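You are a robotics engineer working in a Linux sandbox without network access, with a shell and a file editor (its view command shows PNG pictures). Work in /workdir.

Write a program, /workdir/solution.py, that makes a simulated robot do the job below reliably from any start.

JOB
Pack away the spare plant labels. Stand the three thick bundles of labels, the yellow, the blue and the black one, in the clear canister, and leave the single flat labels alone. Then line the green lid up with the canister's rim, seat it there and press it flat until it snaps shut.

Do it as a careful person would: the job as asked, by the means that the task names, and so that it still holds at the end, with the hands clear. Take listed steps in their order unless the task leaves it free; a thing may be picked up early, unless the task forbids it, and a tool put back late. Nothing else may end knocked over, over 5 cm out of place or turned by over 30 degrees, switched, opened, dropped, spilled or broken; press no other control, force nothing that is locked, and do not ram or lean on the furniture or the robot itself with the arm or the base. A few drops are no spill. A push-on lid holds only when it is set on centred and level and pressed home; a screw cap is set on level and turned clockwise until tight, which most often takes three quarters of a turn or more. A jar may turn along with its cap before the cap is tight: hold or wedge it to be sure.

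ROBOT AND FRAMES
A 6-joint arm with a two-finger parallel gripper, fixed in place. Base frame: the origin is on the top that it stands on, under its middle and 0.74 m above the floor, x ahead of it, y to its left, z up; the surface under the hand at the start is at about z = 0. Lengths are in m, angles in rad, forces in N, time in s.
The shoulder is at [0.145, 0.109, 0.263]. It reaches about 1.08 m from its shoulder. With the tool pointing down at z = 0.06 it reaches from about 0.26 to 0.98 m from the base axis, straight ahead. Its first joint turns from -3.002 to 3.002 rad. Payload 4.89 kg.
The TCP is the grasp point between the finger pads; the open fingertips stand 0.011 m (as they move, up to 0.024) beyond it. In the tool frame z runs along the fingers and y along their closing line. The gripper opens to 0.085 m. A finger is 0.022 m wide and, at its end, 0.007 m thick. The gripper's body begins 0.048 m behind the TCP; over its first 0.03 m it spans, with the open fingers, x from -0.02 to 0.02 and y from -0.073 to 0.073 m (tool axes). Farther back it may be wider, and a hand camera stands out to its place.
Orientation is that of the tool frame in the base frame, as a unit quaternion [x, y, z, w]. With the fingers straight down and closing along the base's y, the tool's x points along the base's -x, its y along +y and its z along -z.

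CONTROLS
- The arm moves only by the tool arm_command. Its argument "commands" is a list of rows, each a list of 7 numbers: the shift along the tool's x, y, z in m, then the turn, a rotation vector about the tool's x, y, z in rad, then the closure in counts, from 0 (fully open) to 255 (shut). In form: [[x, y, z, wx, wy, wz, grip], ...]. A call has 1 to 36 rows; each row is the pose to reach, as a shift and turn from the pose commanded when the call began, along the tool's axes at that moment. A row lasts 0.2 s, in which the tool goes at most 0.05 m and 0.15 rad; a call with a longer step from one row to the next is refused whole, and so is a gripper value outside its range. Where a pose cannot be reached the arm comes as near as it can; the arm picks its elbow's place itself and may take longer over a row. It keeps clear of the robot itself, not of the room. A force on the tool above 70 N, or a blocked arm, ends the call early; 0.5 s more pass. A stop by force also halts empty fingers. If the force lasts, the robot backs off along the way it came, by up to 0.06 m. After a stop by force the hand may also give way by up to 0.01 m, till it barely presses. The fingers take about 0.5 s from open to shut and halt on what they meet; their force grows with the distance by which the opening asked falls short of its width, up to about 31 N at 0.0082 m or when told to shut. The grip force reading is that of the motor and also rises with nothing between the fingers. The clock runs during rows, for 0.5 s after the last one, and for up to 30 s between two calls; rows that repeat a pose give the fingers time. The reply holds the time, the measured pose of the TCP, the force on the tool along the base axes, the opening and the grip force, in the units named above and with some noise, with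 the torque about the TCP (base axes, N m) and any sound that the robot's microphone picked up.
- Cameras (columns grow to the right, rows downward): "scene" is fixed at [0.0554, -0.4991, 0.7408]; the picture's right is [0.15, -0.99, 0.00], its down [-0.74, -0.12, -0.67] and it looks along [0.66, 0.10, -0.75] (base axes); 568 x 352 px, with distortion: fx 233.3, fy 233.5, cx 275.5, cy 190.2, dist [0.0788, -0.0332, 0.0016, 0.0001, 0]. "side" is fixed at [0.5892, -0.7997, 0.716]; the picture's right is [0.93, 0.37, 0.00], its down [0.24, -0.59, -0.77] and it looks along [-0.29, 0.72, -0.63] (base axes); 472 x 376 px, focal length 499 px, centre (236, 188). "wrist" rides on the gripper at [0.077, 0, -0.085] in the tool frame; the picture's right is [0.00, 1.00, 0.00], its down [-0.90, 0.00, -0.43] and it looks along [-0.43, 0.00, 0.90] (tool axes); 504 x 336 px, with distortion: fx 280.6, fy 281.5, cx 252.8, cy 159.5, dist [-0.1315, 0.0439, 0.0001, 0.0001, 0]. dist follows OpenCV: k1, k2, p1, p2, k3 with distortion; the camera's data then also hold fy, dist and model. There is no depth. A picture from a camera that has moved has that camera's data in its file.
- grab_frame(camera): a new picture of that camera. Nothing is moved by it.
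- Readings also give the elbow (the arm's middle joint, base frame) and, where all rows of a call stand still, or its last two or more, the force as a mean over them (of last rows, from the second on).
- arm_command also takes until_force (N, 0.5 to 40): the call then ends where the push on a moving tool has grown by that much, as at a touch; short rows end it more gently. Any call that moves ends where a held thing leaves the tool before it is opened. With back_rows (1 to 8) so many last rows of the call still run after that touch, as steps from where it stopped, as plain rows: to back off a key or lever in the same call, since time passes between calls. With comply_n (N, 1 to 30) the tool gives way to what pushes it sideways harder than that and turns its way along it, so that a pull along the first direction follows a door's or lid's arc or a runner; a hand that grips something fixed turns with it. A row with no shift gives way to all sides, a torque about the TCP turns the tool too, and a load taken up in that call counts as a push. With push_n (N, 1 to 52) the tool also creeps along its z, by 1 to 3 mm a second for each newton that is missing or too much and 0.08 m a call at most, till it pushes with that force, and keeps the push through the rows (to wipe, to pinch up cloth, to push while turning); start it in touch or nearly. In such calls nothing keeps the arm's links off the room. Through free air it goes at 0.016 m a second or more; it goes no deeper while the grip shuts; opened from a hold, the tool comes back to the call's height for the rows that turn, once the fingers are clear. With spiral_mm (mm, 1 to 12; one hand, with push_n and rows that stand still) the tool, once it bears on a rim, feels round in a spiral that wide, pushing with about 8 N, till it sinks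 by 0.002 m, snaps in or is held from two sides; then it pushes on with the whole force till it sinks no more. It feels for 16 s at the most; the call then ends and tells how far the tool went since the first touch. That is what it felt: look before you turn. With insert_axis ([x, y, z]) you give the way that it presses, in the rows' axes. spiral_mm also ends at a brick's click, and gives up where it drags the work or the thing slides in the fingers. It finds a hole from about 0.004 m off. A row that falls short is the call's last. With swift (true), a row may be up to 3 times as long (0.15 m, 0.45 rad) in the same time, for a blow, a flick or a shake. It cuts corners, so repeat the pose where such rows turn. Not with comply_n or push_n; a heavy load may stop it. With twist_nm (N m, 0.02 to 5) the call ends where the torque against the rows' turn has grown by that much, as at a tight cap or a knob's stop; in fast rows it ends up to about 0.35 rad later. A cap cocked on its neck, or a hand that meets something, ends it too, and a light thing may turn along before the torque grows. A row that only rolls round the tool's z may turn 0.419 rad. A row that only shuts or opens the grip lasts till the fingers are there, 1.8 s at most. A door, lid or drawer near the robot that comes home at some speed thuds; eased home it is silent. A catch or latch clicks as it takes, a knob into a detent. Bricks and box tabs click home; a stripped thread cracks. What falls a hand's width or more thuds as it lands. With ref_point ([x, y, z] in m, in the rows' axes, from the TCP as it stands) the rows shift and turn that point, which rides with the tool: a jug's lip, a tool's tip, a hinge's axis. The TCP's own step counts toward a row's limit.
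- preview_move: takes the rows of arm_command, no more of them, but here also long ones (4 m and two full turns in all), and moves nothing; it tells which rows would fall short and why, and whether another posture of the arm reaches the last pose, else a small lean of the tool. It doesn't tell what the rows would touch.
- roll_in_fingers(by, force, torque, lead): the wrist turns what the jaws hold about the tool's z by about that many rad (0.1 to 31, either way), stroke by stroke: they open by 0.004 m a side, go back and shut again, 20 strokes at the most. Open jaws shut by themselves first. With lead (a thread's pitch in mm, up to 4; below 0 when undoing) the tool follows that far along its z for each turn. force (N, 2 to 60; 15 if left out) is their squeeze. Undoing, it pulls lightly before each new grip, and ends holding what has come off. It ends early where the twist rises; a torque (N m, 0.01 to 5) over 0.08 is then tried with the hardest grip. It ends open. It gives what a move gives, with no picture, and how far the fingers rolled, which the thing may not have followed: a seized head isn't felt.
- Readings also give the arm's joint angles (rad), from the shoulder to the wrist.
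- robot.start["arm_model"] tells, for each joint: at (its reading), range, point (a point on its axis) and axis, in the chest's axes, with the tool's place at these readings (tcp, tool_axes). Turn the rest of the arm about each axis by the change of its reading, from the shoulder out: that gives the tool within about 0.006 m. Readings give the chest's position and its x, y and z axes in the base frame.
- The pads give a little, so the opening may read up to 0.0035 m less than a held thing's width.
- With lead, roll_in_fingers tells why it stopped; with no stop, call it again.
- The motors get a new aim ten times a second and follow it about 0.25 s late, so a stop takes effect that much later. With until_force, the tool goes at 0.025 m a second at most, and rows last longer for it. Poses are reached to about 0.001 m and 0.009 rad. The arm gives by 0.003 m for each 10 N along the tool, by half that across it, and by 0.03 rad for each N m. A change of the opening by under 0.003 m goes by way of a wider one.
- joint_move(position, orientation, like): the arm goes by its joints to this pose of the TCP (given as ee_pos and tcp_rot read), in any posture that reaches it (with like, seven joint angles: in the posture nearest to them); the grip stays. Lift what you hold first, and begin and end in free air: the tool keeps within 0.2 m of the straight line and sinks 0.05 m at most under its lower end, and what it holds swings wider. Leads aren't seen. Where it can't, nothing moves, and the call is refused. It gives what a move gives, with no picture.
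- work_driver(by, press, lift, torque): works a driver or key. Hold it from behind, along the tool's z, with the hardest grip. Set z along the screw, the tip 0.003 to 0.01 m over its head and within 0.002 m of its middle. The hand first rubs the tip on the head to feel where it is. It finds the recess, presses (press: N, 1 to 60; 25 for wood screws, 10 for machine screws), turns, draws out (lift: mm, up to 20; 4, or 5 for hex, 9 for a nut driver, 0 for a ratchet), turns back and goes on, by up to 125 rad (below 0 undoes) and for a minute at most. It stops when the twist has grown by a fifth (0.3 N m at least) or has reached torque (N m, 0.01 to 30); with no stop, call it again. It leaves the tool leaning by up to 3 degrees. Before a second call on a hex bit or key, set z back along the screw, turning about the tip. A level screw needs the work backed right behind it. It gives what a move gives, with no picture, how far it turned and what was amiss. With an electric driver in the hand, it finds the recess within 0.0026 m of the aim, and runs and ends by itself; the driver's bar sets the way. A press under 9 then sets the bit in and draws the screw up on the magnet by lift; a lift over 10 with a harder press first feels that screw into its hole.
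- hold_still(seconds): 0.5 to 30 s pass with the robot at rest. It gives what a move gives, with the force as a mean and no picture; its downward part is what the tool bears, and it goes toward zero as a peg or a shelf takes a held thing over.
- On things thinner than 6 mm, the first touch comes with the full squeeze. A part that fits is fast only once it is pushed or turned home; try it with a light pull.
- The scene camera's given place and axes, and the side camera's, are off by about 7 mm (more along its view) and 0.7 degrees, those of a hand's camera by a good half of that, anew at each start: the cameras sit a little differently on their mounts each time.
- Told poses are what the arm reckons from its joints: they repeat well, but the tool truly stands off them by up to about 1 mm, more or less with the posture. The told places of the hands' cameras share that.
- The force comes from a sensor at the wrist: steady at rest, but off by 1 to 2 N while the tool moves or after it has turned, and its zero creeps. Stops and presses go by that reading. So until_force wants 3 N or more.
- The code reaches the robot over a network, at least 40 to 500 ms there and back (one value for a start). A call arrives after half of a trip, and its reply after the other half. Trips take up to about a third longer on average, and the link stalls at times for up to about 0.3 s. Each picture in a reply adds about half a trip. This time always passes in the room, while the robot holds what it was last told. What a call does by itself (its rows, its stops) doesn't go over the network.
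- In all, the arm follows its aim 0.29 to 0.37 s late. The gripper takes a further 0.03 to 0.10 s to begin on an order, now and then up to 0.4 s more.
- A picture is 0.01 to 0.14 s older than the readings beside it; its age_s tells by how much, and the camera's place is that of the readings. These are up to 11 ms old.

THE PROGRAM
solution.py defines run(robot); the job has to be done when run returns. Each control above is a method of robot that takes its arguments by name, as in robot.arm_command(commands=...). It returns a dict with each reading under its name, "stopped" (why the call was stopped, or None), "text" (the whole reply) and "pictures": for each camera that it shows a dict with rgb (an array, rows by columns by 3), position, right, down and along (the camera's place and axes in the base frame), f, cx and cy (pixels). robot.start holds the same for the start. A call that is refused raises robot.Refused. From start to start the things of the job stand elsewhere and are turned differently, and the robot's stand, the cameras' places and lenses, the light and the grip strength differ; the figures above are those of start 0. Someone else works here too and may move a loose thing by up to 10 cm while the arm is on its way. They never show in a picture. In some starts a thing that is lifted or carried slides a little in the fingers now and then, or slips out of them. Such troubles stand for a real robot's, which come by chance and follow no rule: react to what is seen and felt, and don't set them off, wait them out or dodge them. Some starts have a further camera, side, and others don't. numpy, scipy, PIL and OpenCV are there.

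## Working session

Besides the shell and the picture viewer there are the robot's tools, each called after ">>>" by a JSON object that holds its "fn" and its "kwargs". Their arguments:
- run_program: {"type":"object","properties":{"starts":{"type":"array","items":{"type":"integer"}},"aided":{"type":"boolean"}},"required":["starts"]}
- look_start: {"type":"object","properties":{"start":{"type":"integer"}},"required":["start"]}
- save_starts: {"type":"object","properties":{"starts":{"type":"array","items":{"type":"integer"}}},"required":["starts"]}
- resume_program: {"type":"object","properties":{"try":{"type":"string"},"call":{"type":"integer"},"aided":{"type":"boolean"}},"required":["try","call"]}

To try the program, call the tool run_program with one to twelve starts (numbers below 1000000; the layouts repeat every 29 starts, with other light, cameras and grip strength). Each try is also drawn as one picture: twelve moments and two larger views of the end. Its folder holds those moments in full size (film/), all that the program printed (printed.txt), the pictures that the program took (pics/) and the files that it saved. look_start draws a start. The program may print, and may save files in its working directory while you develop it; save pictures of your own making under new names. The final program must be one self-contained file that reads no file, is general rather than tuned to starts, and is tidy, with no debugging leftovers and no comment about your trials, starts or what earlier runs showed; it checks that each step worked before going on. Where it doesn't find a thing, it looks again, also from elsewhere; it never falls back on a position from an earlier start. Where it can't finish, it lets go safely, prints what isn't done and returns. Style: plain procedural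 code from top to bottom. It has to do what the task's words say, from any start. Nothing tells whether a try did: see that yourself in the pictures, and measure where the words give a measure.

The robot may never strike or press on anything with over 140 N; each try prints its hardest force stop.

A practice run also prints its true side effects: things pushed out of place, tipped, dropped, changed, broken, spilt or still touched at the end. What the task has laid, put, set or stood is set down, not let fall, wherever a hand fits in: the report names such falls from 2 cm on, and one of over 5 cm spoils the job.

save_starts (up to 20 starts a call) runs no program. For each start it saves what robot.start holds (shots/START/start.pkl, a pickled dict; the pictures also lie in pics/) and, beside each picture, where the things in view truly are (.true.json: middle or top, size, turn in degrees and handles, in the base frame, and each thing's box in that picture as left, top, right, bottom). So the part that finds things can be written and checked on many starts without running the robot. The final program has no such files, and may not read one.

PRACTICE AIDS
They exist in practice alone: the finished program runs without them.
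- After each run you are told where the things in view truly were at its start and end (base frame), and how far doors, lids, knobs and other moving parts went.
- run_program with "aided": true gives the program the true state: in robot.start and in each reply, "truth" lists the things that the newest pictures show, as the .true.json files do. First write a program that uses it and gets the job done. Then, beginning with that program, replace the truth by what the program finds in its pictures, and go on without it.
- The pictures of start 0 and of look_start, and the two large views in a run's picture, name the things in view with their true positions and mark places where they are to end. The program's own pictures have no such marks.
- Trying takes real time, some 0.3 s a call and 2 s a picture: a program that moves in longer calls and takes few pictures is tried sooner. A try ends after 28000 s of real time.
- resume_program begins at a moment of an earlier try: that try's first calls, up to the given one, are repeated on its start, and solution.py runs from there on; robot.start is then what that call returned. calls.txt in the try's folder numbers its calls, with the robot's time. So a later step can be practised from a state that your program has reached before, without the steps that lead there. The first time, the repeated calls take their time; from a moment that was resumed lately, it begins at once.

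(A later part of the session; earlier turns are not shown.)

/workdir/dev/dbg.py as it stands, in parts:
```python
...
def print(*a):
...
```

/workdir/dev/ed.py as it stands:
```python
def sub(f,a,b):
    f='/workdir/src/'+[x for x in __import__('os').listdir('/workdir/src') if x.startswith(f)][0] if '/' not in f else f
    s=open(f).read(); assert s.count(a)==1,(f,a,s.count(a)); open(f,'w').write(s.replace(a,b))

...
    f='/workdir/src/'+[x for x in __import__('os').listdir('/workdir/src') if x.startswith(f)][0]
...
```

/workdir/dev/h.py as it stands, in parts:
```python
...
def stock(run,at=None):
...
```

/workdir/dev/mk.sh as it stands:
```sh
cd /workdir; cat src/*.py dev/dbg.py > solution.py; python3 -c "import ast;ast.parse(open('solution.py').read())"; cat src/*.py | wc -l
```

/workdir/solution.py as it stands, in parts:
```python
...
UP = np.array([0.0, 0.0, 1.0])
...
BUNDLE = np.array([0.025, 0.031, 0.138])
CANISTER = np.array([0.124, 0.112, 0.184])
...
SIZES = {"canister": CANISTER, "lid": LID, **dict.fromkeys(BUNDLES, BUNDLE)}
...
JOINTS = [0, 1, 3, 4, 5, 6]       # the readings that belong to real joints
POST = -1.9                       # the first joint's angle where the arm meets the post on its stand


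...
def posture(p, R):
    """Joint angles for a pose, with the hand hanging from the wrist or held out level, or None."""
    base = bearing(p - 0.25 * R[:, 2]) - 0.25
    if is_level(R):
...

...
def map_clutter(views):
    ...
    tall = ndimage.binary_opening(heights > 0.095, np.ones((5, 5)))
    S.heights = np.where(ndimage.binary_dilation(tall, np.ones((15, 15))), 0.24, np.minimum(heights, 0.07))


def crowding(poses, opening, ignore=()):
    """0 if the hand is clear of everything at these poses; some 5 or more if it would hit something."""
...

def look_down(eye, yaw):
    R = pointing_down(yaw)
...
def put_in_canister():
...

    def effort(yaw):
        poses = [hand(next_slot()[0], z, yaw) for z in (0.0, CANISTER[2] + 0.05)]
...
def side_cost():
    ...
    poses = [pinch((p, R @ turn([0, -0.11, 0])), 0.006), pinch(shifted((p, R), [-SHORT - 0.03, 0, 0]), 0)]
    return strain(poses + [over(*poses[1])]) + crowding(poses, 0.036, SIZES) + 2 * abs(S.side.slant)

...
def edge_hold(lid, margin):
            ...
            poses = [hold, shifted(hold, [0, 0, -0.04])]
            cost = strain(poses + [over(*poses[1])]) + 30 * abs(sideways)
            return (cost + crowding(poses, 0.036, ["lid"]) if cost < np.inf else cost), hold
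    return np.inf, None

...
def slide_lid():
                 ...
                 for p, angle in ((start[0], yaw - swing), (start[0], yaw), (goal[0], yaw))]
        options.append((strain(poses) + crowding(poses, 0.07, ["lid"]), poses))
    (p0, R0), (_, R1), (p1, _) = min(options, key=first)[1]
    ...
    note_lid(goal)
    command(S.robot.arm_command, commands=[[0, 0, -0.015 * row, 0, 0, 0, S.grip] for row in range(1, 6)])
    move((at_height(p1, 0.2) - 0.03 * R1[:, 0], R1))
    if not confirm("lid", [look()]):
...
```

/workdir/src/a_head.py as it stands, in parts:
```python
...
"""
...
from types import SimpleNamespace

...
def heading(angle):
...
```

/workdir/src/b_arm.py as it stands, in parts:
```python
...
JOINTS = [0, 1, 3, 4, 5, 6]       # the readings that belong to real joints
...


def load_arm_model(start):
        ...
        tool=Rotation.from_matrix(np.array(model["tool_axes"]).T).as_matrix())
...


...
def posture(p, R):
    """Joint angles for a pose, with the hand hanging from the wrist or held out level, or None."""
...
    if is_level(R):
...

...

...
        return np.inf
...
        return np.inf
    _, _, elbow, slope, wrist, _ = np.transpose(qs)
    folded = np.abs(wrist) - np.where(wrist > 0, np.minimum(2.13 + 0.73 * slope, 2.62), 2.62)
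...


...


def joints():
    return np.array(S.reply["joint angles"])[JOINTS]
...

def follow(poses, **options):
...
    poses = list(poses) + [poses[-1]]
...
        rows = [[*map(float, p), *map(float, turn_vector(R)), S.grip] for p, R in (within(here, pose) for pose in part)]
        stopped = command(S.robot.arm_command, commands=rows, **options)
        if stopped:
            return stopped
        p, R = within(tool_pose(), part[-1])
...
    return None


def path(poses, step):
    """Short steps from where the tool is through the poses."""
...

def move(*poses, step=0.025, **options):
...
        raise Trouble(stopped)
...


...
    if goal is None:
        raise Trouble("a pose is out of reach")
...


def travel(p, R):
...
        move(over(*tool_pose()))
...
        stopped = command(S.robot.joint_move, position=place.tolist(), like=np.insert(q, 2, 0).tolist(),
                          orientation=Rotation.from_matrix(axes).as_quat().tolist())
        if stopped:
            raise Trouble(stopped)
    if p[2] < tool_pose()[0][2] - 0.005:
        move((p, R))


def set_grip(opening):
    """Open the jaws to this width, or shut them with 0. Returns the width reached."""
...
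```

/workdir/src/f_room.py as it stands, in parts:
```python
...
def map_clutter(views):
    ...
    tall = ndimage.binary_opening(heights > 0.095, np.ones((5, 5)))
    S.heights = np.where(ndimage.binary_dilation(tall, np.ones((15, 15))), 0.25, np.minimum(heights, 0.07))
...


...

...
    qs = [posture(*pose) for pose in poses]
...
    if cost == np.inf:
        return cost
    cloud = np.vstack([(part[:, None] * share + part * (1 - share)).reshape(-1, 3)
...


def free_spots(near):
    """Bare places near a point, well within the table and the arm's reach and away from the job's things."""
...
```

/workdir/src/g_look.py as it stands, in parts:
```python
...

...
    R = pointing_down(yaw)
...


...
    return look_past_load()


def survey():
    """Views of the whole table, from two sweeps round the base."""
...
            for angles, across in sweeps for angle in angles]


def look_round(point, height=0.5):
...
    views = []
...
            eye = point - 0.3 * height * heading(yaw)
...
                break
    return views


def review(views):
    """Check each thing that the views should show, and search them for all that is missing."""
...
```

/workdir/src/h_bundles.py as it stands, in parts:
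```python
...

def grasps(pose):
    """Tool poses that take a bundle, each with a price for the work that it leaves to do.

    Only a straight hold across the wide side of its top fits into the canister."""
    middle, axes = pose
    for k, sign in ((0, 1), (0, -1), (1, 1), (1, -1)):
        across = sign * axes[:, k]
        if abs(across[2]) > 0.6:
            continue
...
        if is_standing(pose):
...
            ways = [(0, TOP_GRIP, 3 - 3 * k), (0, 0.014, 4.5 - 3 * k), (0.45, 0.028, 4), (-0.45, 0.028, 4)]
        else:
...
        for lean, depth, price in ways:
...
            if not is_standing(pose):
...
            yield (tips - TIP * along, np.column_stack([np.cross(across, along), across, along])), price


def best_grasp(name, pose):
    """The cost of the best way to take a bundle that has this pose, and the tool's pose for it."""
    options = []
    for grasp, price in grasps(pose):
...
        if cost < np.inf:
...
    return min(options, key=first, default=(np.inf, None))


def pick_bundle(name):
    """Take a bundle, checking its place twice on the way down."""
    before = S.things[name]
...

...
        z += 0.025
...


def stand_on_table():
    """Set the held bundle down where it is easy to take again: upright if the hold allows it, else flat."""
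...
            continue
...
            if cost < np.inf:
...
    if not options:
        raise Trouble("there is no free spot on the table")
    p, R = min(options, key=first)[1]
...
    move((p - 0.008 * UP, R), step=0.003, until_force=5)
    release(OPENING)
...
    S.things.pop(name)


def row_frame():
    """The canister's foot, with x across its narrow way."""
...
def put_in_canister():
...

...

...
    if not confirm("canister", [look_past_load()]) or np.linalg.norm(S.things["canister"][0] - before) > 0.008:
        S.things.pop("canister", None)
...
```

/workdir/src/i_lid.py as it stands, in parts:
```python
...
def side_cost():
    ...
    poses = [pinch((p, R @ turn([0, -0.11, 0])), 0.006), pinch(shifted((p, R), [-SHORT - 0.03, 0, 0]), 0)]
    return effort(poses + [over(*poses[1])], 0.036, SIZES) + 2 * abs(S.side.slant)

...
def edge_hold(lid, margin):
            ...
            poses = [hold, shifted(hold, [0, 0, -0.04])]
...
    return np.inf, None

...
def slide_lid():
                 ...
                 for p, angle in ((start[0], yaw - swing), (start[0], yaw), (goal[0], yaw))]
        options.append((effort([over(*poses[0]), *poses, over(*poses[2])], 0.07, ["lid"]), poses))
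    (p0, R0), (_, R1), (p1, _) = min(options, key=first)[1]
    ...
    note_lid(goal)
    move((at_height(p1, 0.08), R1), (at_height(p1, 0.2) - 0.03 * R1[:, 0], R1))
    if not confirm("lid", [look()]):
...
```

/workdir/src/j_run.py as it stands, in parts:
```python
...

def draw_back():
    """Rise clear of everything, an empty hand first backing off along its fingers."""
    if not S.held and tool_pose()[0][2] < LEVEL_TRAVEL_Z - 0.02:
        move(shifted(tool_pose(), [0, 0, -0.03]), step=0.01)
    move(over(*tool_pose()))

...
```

View /workdir/out/a.png

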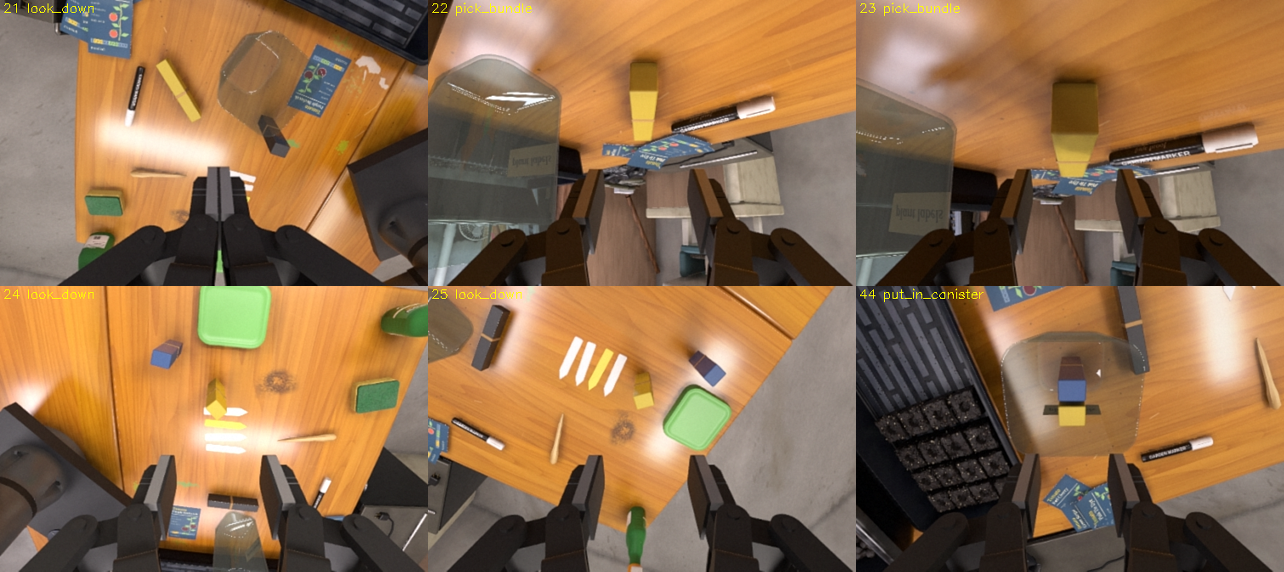

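```bash
cd /workdir; python3 - <<'E'
exec(open('dev/ed.py').read())
def cut(f,a,b,new):
    f='/workdir/src/'+[x for x in __import__('os').listdir('/workdir/src') if x.startswith(f)][0]
    s=open(f).read(); i=s.index(a); j=s.index(b,i); open(f,'w').write(s[:i]+new+s[j:])
open('dev/ed.py','a').write('''
def cut(f,a,b,new):
    f='/workdir/src/'+[x for x in __import__('os').listdir('/workdir/src') if x.startswith(f)][0]
    s=open(f).read(); i=s.index(a); j=s.index(b,i) if b else len(s); open(f,'w').write(s[:i]+new+s[j:])
''')
sub('b_','''POST = -1.9                       # the first joint's angle where the arm meets the post on its stand
''','''POST = np.array([-0.14, -0.14])   # the post on the robot's stand
POST_ANGLE = -1.9                 # the first joint's angle at which the forearm nears it
WRIST = 0.242                     # the last two joints' axes cross this far behind the TCP
''')
sub('b_','S.arm.limits[0, 0] = POST\n','S.arm.limits[0, 0] = POST_ANGLE\n')
sub('b_','bearing(p - 0.25 * R[:, 2])','bearing(p - WRIST * R[:, 2])')
cut('b_','def strain(','def joints(','''def strain(qs):
    """0 if the arm runs through the postures with ease; more near its limits; infinite beyond them.

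    Among the limits are the post, the base, and a wrist folded so far that the hand meets the forearm."""
    if any(q is None for q in qs) or np.abs(np.diff(qs, axis=0)).max(initial=0) > 2.5:
        return np.inf
    if any(np.hypot(*p[:2]) < 0.22 or np.hypot(*points[2, :2] - POST) < 0.11 for p, _, points, _ in map(forward, qs)):
        return np.inf
    _, _, elbow, slope, wrist, _ = np.transpose(qs)
    folded = np.abs(wrist) - np.where(wrist > 0, np.minimum(2.13 + 0.73 * slope, 2.62), 2.62)
    excess = np.max([elbow - 2.45, 0.8 - elbow, 0.45 - np.abs(wrist), folded + 0.15], initial=0)
    return 8 * excess if folded.max() < 0 else np.inf


def arm_spine(q):
    """Points along the middle of the forearm and the wrist."""
    p, R, (_, _, elbow, near, far, _), _ = forward(q)
    centre = p - WRIST * R[:, 2]
    links = [np.linspace(1.2 * a - 0.2 * b, b, 4) for a, b in ((near, far), (far, centre))]
    return np.vstack([np.linspace(elbow, near, 10), *links, centre - 0.02 * R[:, 2]])


''')
cut('b_','def follow(','def path(','''def follow(poses, **options):
    """Run through the poses, one a row. Returns why the move stopped early, or None."""
    poses = list(poses) + [poses[-1]]
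    for k in range(0, len(poses), 36):
        here, part = tool_pose(), poses[k:k + 36]
        rows = [[*map(float, p), *map(float, turn_vector(R)), S.grip] for p, R in (within(here, pose) for pose in part)]
        stopped = command(S.robot.arm_command, commands=rows, **options)
        if stopped:
            return stopped
        p, R = within(tool_pose(), part[-1])
        if np.linalg.norm(p) > 0.012 or np.linalg.norm(turn_vector(R)) > 0.06:
            raise Trouble("the arm fell short of a pose")
    return None


''')
cut('b_','def move(','def set_grip(','''def move(*poses, step=0.025, **options):
    """Go through the poses in straight lines. Returns whether a touch that was asked for ended the move."""
    stopped = follow(path(poses, step), **options)
    if stopped and "left the tool" in stopped:    # not a held thing, but one that the fingers only touched
        stopped = follow(path(poses[-1:], step), **options)
    if stopped and "until_force" not in options:
        raise Trouble(stopped)
    return bool(stopped)


def waypoints(p, R, stride):
    """Postures, a stride apart, from over the tool's pose to over this one."""
    start, goal = inverse(*over(*tool_pose()), joints()), posture(*over(p, R))
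    if goal is None:
        raise Trouble("a pose is out of reach")
    start = joints() if start is None else start
    return np.linspace(start, goal, int((np.abs(goal - start) * [1, 1, 1, 1, 1, 0.5]).max() / stride) + 2)


def travel(p, R):
    """Cross the table by the joints, above everything on it, then come down on the pose."""
    *between, goal = waypoints(p, R, 0.9)[1:]
    legs = [(q, over(*forward(q)[:2])) for q in between if strain([q]) < 1.2] + [(goal, over(p, R))]
    if over(*tool_pose())[0][2] > tool_pose()[0][2] + 0.01:
        move(over(*tool_pose()))
    for q, (place, axes) in legs:
        stopped = command(S.robot.joint_move, position=place.tolist(), like=np.insert(q, 2, 0).tolist(),
                          orientation=Rotation.from_matrix(axes).as_quat().tolist())
        if stopped:
            raise Trouble(stopped)
    if p[2] < tool_pose()[0][2] - 0.005:
        move((p, R))


''')
sub('f_','''0.24, np.minimum(heights, 0.07))
''','''0.25, np.minimum(heights, 0.07))
    S.wide_heights = ndimage.maximum_filter(S.heights * S.table, 15)
''')
cut('f_','def crowding(','def free_spots(','''def effort(poses, opening, ignore=(), load=()):
    """0 if the arm takes up these poses with ease and, with hand and load, is clear of everything.

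    Some 8 or more if it would hit something; infinite if it cannot get there."""
    qs = [posture(*pose) for pose in poses]
    cost = strain(qs)
    if cost == np.inf:
        return cost
    cloud = np.vstack([(part[:, None] * share + part * (1 - share)).reshape(-1, 3)
                       for part in [*hand_parts(opening), *load] for share in (0.2, 0.4)])
    hand, arm = np.vstack([placed(cloud, pose) for pose in poses]), np.vstack([arm_spine(q) for q in qs])
    depth = (map_value(S.heights, hand) - hand[:, 2]) * map_value(S.table, hand)
    cost += min(6.0, 100 * np.mean(depth > 0)) + 60 * np.clip(depth.max(), 0, 0.05)
    clearances = [(arm[:, 2] - 0.045 - map_value(S.wide_heights, arm)).min(), hand[:, 2].min() + (hand_is_off(hand))]
    clearances += [gaps(hand, name).min() for name in S.things if name not in ignore]
    clearances += [gaps(arm, name).min() - 0.05 for name in S.things]
    return cost + 1000 * max(0.0, 0.008 - min(clearances))


''')
sub('f_','''[(arm[:, 2] - 0.045 - map_value(S.wide_heights, arm)).min(), hand[:, 2].min() + (hand_is_off(hand))]''','''[(arm[:, 2] - 0.045 - map_value(S.wide_heights, arm)).min(),
                  0.008 + hand[map_value(S.table, hand) > 0, 2].min(initial=1.0)]''')

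cut('h_','def grasps(','def pick_bundle(','''def grasps(pose):
    """Tool poses that take a bundle, each with a price for the work that it leaves to do.

    Only a straight hold across the wide side of its top fits into the canister."""
    middle, axes = pose
    for k, sign in ((0, 1), (0, -1), (1, 1), (1, -1)):
        across = sign * axes[:, k]
        if abs(across[2]) > 0.6:
            continue
        down = unit(across * across[2] - UP)
        if is_standing(pose):
            head = axes[:, 2] * np.sign(axes[2, 2])
            ways = [(0, TOP_GRIP, 3 - 3 * k), (0, 0.014, 4.5 - 3 * k), (0.45, 0.028, 4), (-0.45, 0.028, 4)]
        else:
            head = np.cross(across, down)
            ways = [(0.7, 0.06, 6), (0.35, 0.065, 6.5), (0, 0.069, 7), (0.7, 0.02, 8), (0, 0.02, 9), (0, 0.118, 9)]
            head = -head
        for lean, depth, price in ways:
            along, tips = turn(lean * across) @ down, middle + head * (BUNDLE[2] / 2 - depth)
            if not is_standing(pose):
                tips[2] = max(tips[2] - 0.009, 0.004) + FINGER / 2 * np.sin(lean)
            yield (tips - TIP * along, np.column_stack([np.cross(across, along), across, along])), price


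def best_grasp(name, pose):
    """The cost of the best way to take a bundle that has this pose, and the tool's pose for it."""
    options = []
    for grasp, price in grasps(pose):
        way = [shifted(grasp, [0, 0, -back]) for back in (0.0, 0.03, 0.07, 0.14)]
        cost = price + effort(way + [over(*way[-1])], OPENING, [name])
        if cost < np.inf:
            options.append((cost + 0.1 * abs(posture(*grasp)[5]), grasp))
    return min(options, key=first, default=(np.inf, None))


''')
sub('h_','''            head = np.cross(across, down)
''','''            head = np.cross(down, across)
''')
sub('h_','''            head = -head
''','')
cut('h_','def stand_on_table(','def row_frame(','''def carry(p, R):
    """Take the held bundle to a pose slowly, and no higher than what is in the way asks."""
    route = [forward(q)[:2] for q in waypoints(p, R, 0.12)]
    load = [placed(box_corners(-BUNDLE / 2 - 0.015, BUNDLE / 2 + 0.015), S.hold)]
    z = max(tool_pose()[0][2] + 0.03, p[2])
    while z < TRAVEL_Z and effort([(at_height(place, z), axes) for place, axes in route], 0.05, load=load) > 1:
        z += 0.025
    move(*[(at_height(place, z), axes) for place, axes in route], (p, R))


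def stand_on_table():
    """Set the held bundle down where it is easy to take again: upright if the hold allows it, else flat."""
    name, (offset, axes), options = S.held, S.hold, []
    spots = free_spots(tool_pose()[0])
    for size, up in zip(np.tile(BUNDLE, 2), np.vstack([axes.T, -axes.T])):
        if abs(up[1]) > 0.5 or up[2] > 0.2:
            continue
        for spot, yaw in product(spots, np.arange(0, 2 * np.pi, np.pi / 4)):
            R = turn_onto(pointing_down(yaw) @ up, UP) @ pointing_down(yaw)
            pose = at_height(spot, size / 2) - R @ offset, R
            cost = effort([pose, shifted(pose, [0, 0, -0.05]), over(*pose)], OPENING)
            if cost < np.inf:
                options.append((cost + 0.4 * np.abs(posture(*pose) - joints()).sum() + 2 * (size < 0.1), pose))
    options = [(cost + best_grasp(name, out_of(pose, S.hold))[0], pose) for cost, pose in sorted(options, key=first)[:20]]
    if not options:
        raise Trouble("there is no free spot on the table")
    p, R = min(options, key=first)[1]
    carry(p + 0.03 * UP, R)
    move((p - 0.008 * UP, R), step=0.003, until_force=5)
    release(OPENING)
    move(shifted(tool_pose(), [0, 0, -0.05]), step=0.015)
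    S.things.pop(name)


''')
cut('h_','    def effort(yaw):','    if not confirm("canister"','''    def turning(yaw):
        qs = [posture(*hand(next_slot()[0], z, yaw)) for z in (0.0, CANISTER[2] + 0.05)]
        return strain(qs) + 0.1 * abs(qs[1][5] - joints()[5]) if strain(qs) < np.inf else np.inf

    name, before, yaw = S.held, S.things["canister"][0], min((0, np.pi), key=turning)
    carry(*hand(next_slot()[0], CANISTER[2] + 0.05, yaw))
''')
sub('a_','from types import','from itertools import product\nfrom types import')
sub('i_','strain(poses + [over(*poses[1])]) + crowding(poses, 0.036, SIZES) +','effort(poses + [over(*poses[1])], 0.036, SIZES) +')
sub('i_','''            cost = strain(poses + [over(*poses[1])]) + 30 * abs(sideways)
            return (cost + crowding(poses, 0.036, ["lid"]) if cost < np.inf else cost), hold
''','''            return effort(poses + [over(*poses[1])], 0.036, ["lid"]) + 30 * abs(sideways), hold
''')
sub('i_','''(strain(poses) + crowding(poses, 0.07, ["lid"]), poses)''','''(effort([over(*poses[0]), *poses, over(*poses[2])], 0.07, ["lid"]), poses)''')
sub('i_','''    command(S.robot.arm_command, commands=[[0, 0, -0.015 * row, 0, 0, 0, S.grip] for row in range(1, 6)])
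    move((at_height(p1, 0.2)''','''    move((at_height(p1, 0.08), R1), (at_height(p1, 0.2)''')
cut('g_','def look_down(','def review(','''def eye_pose(eye, yaw):
    R = pointing_down(yaw)
    return eye - R @ CAMERA_IN_TOOL, R


def look_from(pose):
    travel(*pose)
    return look_past_load()


def survey():
    """Views of the whole table, from two sweeps round the base."""
    sweeps = [(np.linspace(-1.6, 0.85, 7), np.pi / 2), (np.linspace(1.55, -1.3, 7), -np.pi / 2)]
    return [look_from(eye_pose(0.55 * heading(angle) + 0.6 * UP, angle + across))
            for angles, across in sweeps for angle in angles]


def look_round(point, height=0.5):
    """Views of a point from three sides, or as near to them as the arm gets."""
    views = []
    for side in bearing(point) + np.array([-2.0, 0.0, 2.0]):
        for yaw in side + np.array([0.0, 0.5, -0.5, 1.0, -1.0]):
            eye = point - 0.3 * height * heading(yaw)
            pose = eye_pose(np.clip(np.hypot(*eye[:2]), 0.36, 0.74) * heading(bearing(eye)) + height * UP, yaw)
            if strain([posture(*over(*pose))]) < np.inf:
                views.append(look_from(pose))
                break
    return views


''')
sub('j_','''            draw_back()
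''','''            try:
                draw_back()
            except Trouble as trouble:
                print(trouble)
''')
E
cat > dev/t17.py <<'E'
exec(open('/workdir/dev/h.py').read())
run,at,name=sys.argv[1],int(sys.argv[2]),sys.argv[3]
L,V=stock(run,at)
for grasp,price in grasps(S.things[name]):
    way = [shifted(grasp, [0, 0, -back]) for back in (0.0, 0.03, 0.07, 0.14)]
    q=posture(*grasp); o=within(grasp,S.things[name])[0]
    print(price,np.round(grasp[1][:,2],2),'cam z %.2f'%grasp[1][2,0],np.round(o,3),'%.1f'%effort(way+[over(*way[-1])],OPENING,[name]))
E
python3 dev/t17.py runs/041_start9 22 yellow; python3 dev/t17.py runs/041_start9 44 black; grep -n "crowding\|look_down" src/*.py; sh dev/mk.sh
```

```text
6 [-0.01 -0.64 -0.76] cam z 0.64 [0.008 0.    0.027] 32.5
6.5 [-0.01 -0.34 -0.94] cam z 0.34 [0.006 0.    0.019] 16.3
7 [-0.01  0.   -1.  ] cam z 0.00 [0.    0.    0.013] 0.0
8 [-0.01 -0.64 -0.76] cam z 0.64 [0.039 0.    0.052] 2.3
9 [-0.01  0.   -1.  ] cam z 0.00 [0.049 0.    0.013] 0.0
9 [-0.01  0.   -1.  ] cam z 0.00 [-0.049  0.     0.013] 0.0
6 [-0.    0.64 -0.76] cam z 0.64 [ 0.008 -0.     0.027] inf
6.5 [-0.    0.34 -0.94] cam z 0.34 [ 0.006 -0.     0.019] 0.0
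7 [-0.01  0.   -1.  ] cam z 0.00 [-0.    -0.     0.013] 0.0
8 [-0.    0.64 -0.76] cam z 0.64 [ 0.039 -0.     0.052] inf
9 [-0.01  0.   -1.  ] cam z 0.00 [ 0.049 -0.     0.013] 0.0
9 [-0.01  0.   -1.  ] cam z 0.00 [-0.049 -0.     0.013] 0.0
6 [ 0.41 -0.49 -0.76] cam z 0.64 [0.008 0.    0.027] inf
6.5 [ 0.22 -0.27 -0.94] cam z 0.34 [0.006 0.    0.019] 16.0
7 [-0.01 -0.01 -1.  ] cam z 0.00 [-0.     0.     0.013] 30.4
8 [ 0.41 -0.49 -0.76] cam z 0.64 [0.039 0.    0.052] inf
9 [-0.01 -0.01 -1.  ] cam z 0.00 [0.049 0.    0.013] 7.9
9 [-0.01 -0.01 -1.  ] cam z 0.00 [-0.049  0.     0.013] 27.6
6 [-0.43  0.48 -0.76] cam z 0.64 [ 0.008 -0.     0.027] 27.8
6.5 [-0.23  0.25 -0.94] cam z 0.34 [ 0.006 -0.     0.019] 30.4
7 [-0.01 -0.01 -1.  ] cam z 0.00 [ 0.    -0.     0.013] 30.4
8 [-0.43  0.48 -0.76] cam z 0.64 [ 0.039 -0.     0.052] 18.0
9 [-0.01 -0.01 -1.  ] cam z 0.00 [ 0.049 -0.     0.013] 27.6
9 [-0.01 -0.01 -1.  ] cam z 0.00 [-0.049 -0.     0.013] 7.9
1357
```

```bash
cd /workdir; wc -l src/*.py; cat src/a_head.py src/b_arm.py
```

```text
  107 src/a_head.py
  190 src/b_arm.py
  135 src/c_cam.py
  110 src/d_fit.py
  164 src/e_find.py
   90 src/f_room.py
   86 src/g_look.py
  158 src/h_bundles.py
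  285 src/i_lid.py
   32 src/j_run.py
 1357 total
"""Stand three bundles of plant labels in a clear canister, then seat its lid and snap it shut.

A pose is a pair: a place and a matrix whose columns are the axes, both in the base frame.
"""
from itertools import product
from types import SimpleNamespace

import cv2
import numpy as np
from scipy import ndimage
from scipy.optimize import least_squares
from scipy.spatial.transform import Rotation

UP = np.array([0.0, 0.0, 1.0])
BUNDLES = ("yellow", "blue", "black")
BUNDLE = np.array([0.025, 0.031, 0.138])
CANISTER = np.array([0.124, 0.112, 0.184])
LID = np.array([0.133, 0.121, 0.027])
SIZES = {"canister": CANISTER, "lid": LID, **dict.fromkeys(BUNDLES, BUNDLE)}

FULL_OPENING = 0.0851
TIP = 0.0222                      # fingertips beyond the TCP at an opening near 0.03 m
SHUT_TIP = 0.024
FINGER = 0.022                    # a finger's width
CAMERA_IN_TOOL = np.array([0.077, 0.0, -0.085])
TRAVEL_Z = 0.38                   # TCP heights at which the hand and its load clear everything
LEVEL_TRAVEL_Z = 0.33

CELL = 0.004                      # the maps of the table
GRID_LOW, GRID_HIGH = (-0.3, -1.0), (1.05, 0.9)

S = SimpleNamespace()             # the robot, its last reply and what is known of the scene


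class Trouble(Exception):
    """A step did not work."""


def title(name):
    return f"the {name} bundle" if name in BUNDLES else f"the {name}"


# ---------------------------------------------------------------- geometry

def first(option):
    return option[0]


def wrap(angle):
    return (angle + np.pi) % (2 * np.pi) - np.pi


def heading(angle):
    return np.array([np.cos(angle), np.sin(angle), 0.0])


def bearing(vector):
    return np.arctan2(vector[1], vector[0])


def unit(vector):
    return vector / (np.linalg.norm(vector) + 1e-12)


def turn(vector):
    return cv2.Rodrigues(np.asarray(vector, float))[0]


def turn_vector(R):
    return Rotation.from_matrix(R).as_rotvec()


def turn_onto(a, b):
    """The shortest turn that brings direction a onto b."""
    return turn(unit(np.cross(a, b)) * np.arccos(np.clip(a @ b, -1, 1)))


def at_height(point, z):
    return np.array([point[0], point[1], z])


def shifted(pose, offset):
    """The pose moved along its own axes."""
    return pose[0] + pose[1] @ offset, pose[1]


def within(frame, pose):
    return frame[1].T @ (pose[0] - frame[0]), frame[1].T @ pose[1]


def out_of(frame, pose):
    return frame[0] + frame[1] @ pose[0], frame[1] @ pose[1]


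def placed(points, pose):
    return points.reshape(-1, 3) @ pose[1].T + pose[0]


def box_corners(low, high):
    return np.array([[x, y, z] for x in (low[0], high[0]) for y in (low[1], high[1]) for z in (low[2], high[2])])


def pointing_down(yaw):
    """Fingers down; the camera looks along yaw and the jaws close across it."""
    return np.column_stack([-heading(yaw), heading(yaw + np.pi / 2), -UP])


# ---------------------------------------------------------------- arm

JOINTS = [0, 1, 3, 4, 5, 6]       # the readings that belong to real joints
POST = np.array([-0.14, -0.14])   # the post on the robot's stand
POST_ANGLE = -1.9                 # the first joint's angle at which the forearm nears it
WRIST = 0.242                     # the last two joints' axes cross this far behind the TCP


def load_arm_model(start):
    model, chest = start["arm_model"], np.array(start["chest position"])
    axes = np.array(model["axis"])[JOINTS]
    S.arm = SimpleNamespace(
        zero=np.array(model["at"])[JOINTS], limits=np.array(model["range"])[JOINTS],
        points=np.array(model["point"])[JOINTS] + chest,
        axes=axes / np.linalg.norm(axes, axis=1, keepdims=True),
        tcp=np.array(model["tcp"]) + chest,
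        tool=Rotation.from_matrix(np.array(model["tool_axes"]).T).as_matrix())
    S.arm.limits[0, 0] = POST_ANGLE


def forward(q):
    """Tool place and axes, and each joint's point and axis, at joint angles q."""
    R, shift, points, axes = np.eye(3), np.zeros(3), [], []
    for point, axis, angle in zip(S.arm.points, S.arm.axes, q - S.arm.zero):
        points.append(R @ point + shift)
        axes.append(R @ axis)
        Q = turn(axis * angle)
        shift, R = shift + R @ (point - Q @ point), R @ Q
    return R @ S.arm.tcp + shift, R @ S.arm.tool, np.array(points), np.array(axes)


def inverse(p, R, seed):
    """Joint angles near seed that reach the pose, or None."""
    q = np.array(seed, float)
    for _ in range(40):
        place, tool, points, axes = forward(q)
        error = np.r_[p - place, 0.3 * turn_vector(R @ tool.T)]
        if np.linalg.norm(error) < 2e-4:
            middle = S.arm.limits.mean(1)
            q = wrap(q - middle) + middle
            inside = (q > S.arm.limits[:, 0] + 0.04) & (q < S.arm.limits[:, 1] - 0.04)
            return q if inside.all() else None
        J = np.vstack([np.cross(axes, place - points).T, 0.3 * axes.T])
        step = np.linalg.solve(J.T @ J + 1e-5 * np.eye(6), J.T @ error)
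        q += step / max(1.0, np.abs(step).max() / 0.5)
    return None


def is_level(R):
    return abs(R[2, 1]) > 0.7


def posture(p, R):
    """Joint angles for a pose, with the hand hanging from the wrist or held out level, or None."""
    base = bearing(p - WRIST * R[:, 2]) - 0.25
    if is_level(R):
        return inverse(p, R, [base, 1.0, 1.2, 0.63, wrap(bearing(R[:, 2]) - base - np.pi / 2), -R[2, 1] * np.pi / 2])
    return inverse(p, R, [base, 0.2, 1.5, 1.3, np.pi / 2, wrap(base - bearing(R[:, 1]) + np.pi / 2)])


def over(p, R):
    """The pose raised to the height for travel."""
    return at_height(p, max(p[2], LEVEL_TRAVEL_Z if is_level(R) else TRAVEL_Z)), R


def strain(qs):
    """0 if the arm runs through the postures with ease; more near its limits; infinite beyond them.

    Among the limits are the post, the base, and a wrist folded so far that the hand meets the forearm."""
    if any(q is None for q in qs) or np.abs(np.diff(qs, axis=0)).max(initial=0) > 2.5:
        return np.inf
    if any(np.hypot(*p[:2]) < 0.22 or np.hypot(*points[2, :2] - POST) < 0.11 for p, _, points, _ in map(forward, qs)):
        return np.inf
    _, _, elbow, slope, wrist, _ = np.transpose(qs)
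    folded = np.abs(wrist) - np.where(wrist > 0, np.minimum(2.13 + 0.73 * slope, 2.62), 2.62)
    excess = np.max([elbow - 2.45, 0.8 - elbow, 0.45 - np.abs(wrist), folded + 0.15], initial=0)
    return 8 * excess if folded.max() < 0 else np.inf


def arm_spine(q):
    """Points along the middle of the forearm and the wrist."""
    p, R, (_, _, elbow, near, far, _), _ = forward(q)
    centre = p - WRIST * R[:, 2]
    links = [np.linspace(1.2 * a - 0.2 * b, b, 4) for a, b in ((near, far), (far, centre))]
    return np.vstack([np.linspace(elbow, near, 10), *links, centre - 0.02 * R[:, 2]])


def joints():
    return np.array(S.reply["joint angles"])[JOINTS]


def tool_pose():
    return np.array(S.reply["ee_pos"], float), Rotation.from_quat(S.reply["tcp_rot"]).as_matrix()


def command(control, **arguments):
    """Call one of the robot's moves. Returns why it stopped early, or None."""
    try:
        S.reply = control(**arguments)
    except S.robot.Refused as refusal:
        raise Trouble(f"a move was refused: {refusal}")
    if S.held and ("left the tool" in (S.reply["stopped"] or "") or S.reply["grip_width"] < 0.01):
        name, S.held = S.held, None
        S.last[name] = tool_pose()
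        raise Trouble(f"{title(name)} slipped out")
    return S.reply["stopped"]


def follow(poses, **options):
    """Run through the poses, one a row. Returns why the move stopped early, or None."""
    poses = list(poses) + [poses[-1]]
    for k in range(0, len(poses), 36):
        here, part = tool_pose(), poses[k:k + 36]
        rows = [[*map(float, p), *map(float, turn_vector(R)), S.grip] for p, R in (within(here, pose) for pose in part)]
        stopped = command(S.robot.arm_command, commands=rows, **options)
        if stopped:
            return stopped
        p, R = within(tool_pose(), part[-1])
        if np.linalg.norm(p) > 0.012 or np.linalg.norm(turn_vector(R)) > 0.06:
            raise Trouble("the arm fell short of a pose")
    return None


def path(poses, step):
    """Short steps from where the tool is through the poses."""
    steps, (p0, R0) = [], tool_pose()
    for p1, R1 in poses:
        w = turn_vector(R0.T @ R1)
        n = int(max(np.linalg.norm(p1 - p0) / step, np.linalg.norm(w) / min(0.1, 7 * step))) + 1
        steps += [(p0 + (p1 - p0) * k / n, R0 @ turn(w * k / n)) for k in range(1, n + 1)]
        p0, R0 = p1, R1
    return steps


def move(*poses, step=0.025, **options):
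    """Go through the poses in straight lines. Returns whether a touch that was asked for ended the move."""
    stopped = follow(path(poses, step), **options)
    if stopped and "left the tool" in stopped:    # not a held thing, but one that the fingers only touched
        stopped = follow(path(poses[-1:], step), **options)
    if stopped and "until_force" not in options:
        raise Trouble(stopped)
    return bool(stopped)


def waypoints(p, R, stride):
    """Postures, a stride apart, from over the tool's pose to over this one."""
    start, goal = inverse(*over(*tool_pose()), joints()), posture(*over(p, R))
    if goal is None:
        raise Trouble("a pose is out of reach")
    start = joints() if start is None else start
    return np.linspace(start, goal, int((np.abs(goal - start) * [1, 1, 1, 1, 1, 0.5]).max() / stride) + 2)


def travel(p, R):
    """Cross the table by the joints, above everything on it, then come down on the pose."""
    *between, goal = waypoints(p, R, 0.9)[1:]
    legs = [(q, over(*forward(q)[:2])) for q in between if strain([q]) < 1.2] + [(goal, over(p, R))]
    if over(*tool_pose())[0][2] > tool_pose()[0][2] + 0.01:
        move(over(*tool_pose()))
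    for q, (place, axes) in legs:
        stopped = command(S.robot.joint_move, position=place.tolist(), like=np.insert(q, 2, 0).tolist(),
                          orientation=Rotation.from_matrix(axes).as_quat().tolist())
        if stopped:
            raise Trouble(stopped)
    if p[2] < tool_pose()[0][2] - 0.005:
        move((p, R))


def set_grip(opening):
    """Open the jaws to this width, or shut them with 0. Returns the width reached."""
    S.grip = int(round(255 * (1 - opening / FULL_OPENING)))
    command(S.robot.arm_command, commands=[[0.0] * 6 + [S.grip]] * 4)
    return S.reply["grip_width"]


def take(name, narrowest, widest):
    """Shut the jaws on a thing, and note how it lies in the hand."""
    pose = S.things.pop(name)
    if not narrowest < set_grip(0) < widest:
        set_grip(0.045)
        raise Trouble("the jaws did not close on the right thing")
    S.held, S.hold = name, within(tool_pose(), pose)


def release(opening):
    name, S.held = S.held, None
    note(name, out_of(tool_pose(), S.hold))
    set_grip(opening)
```

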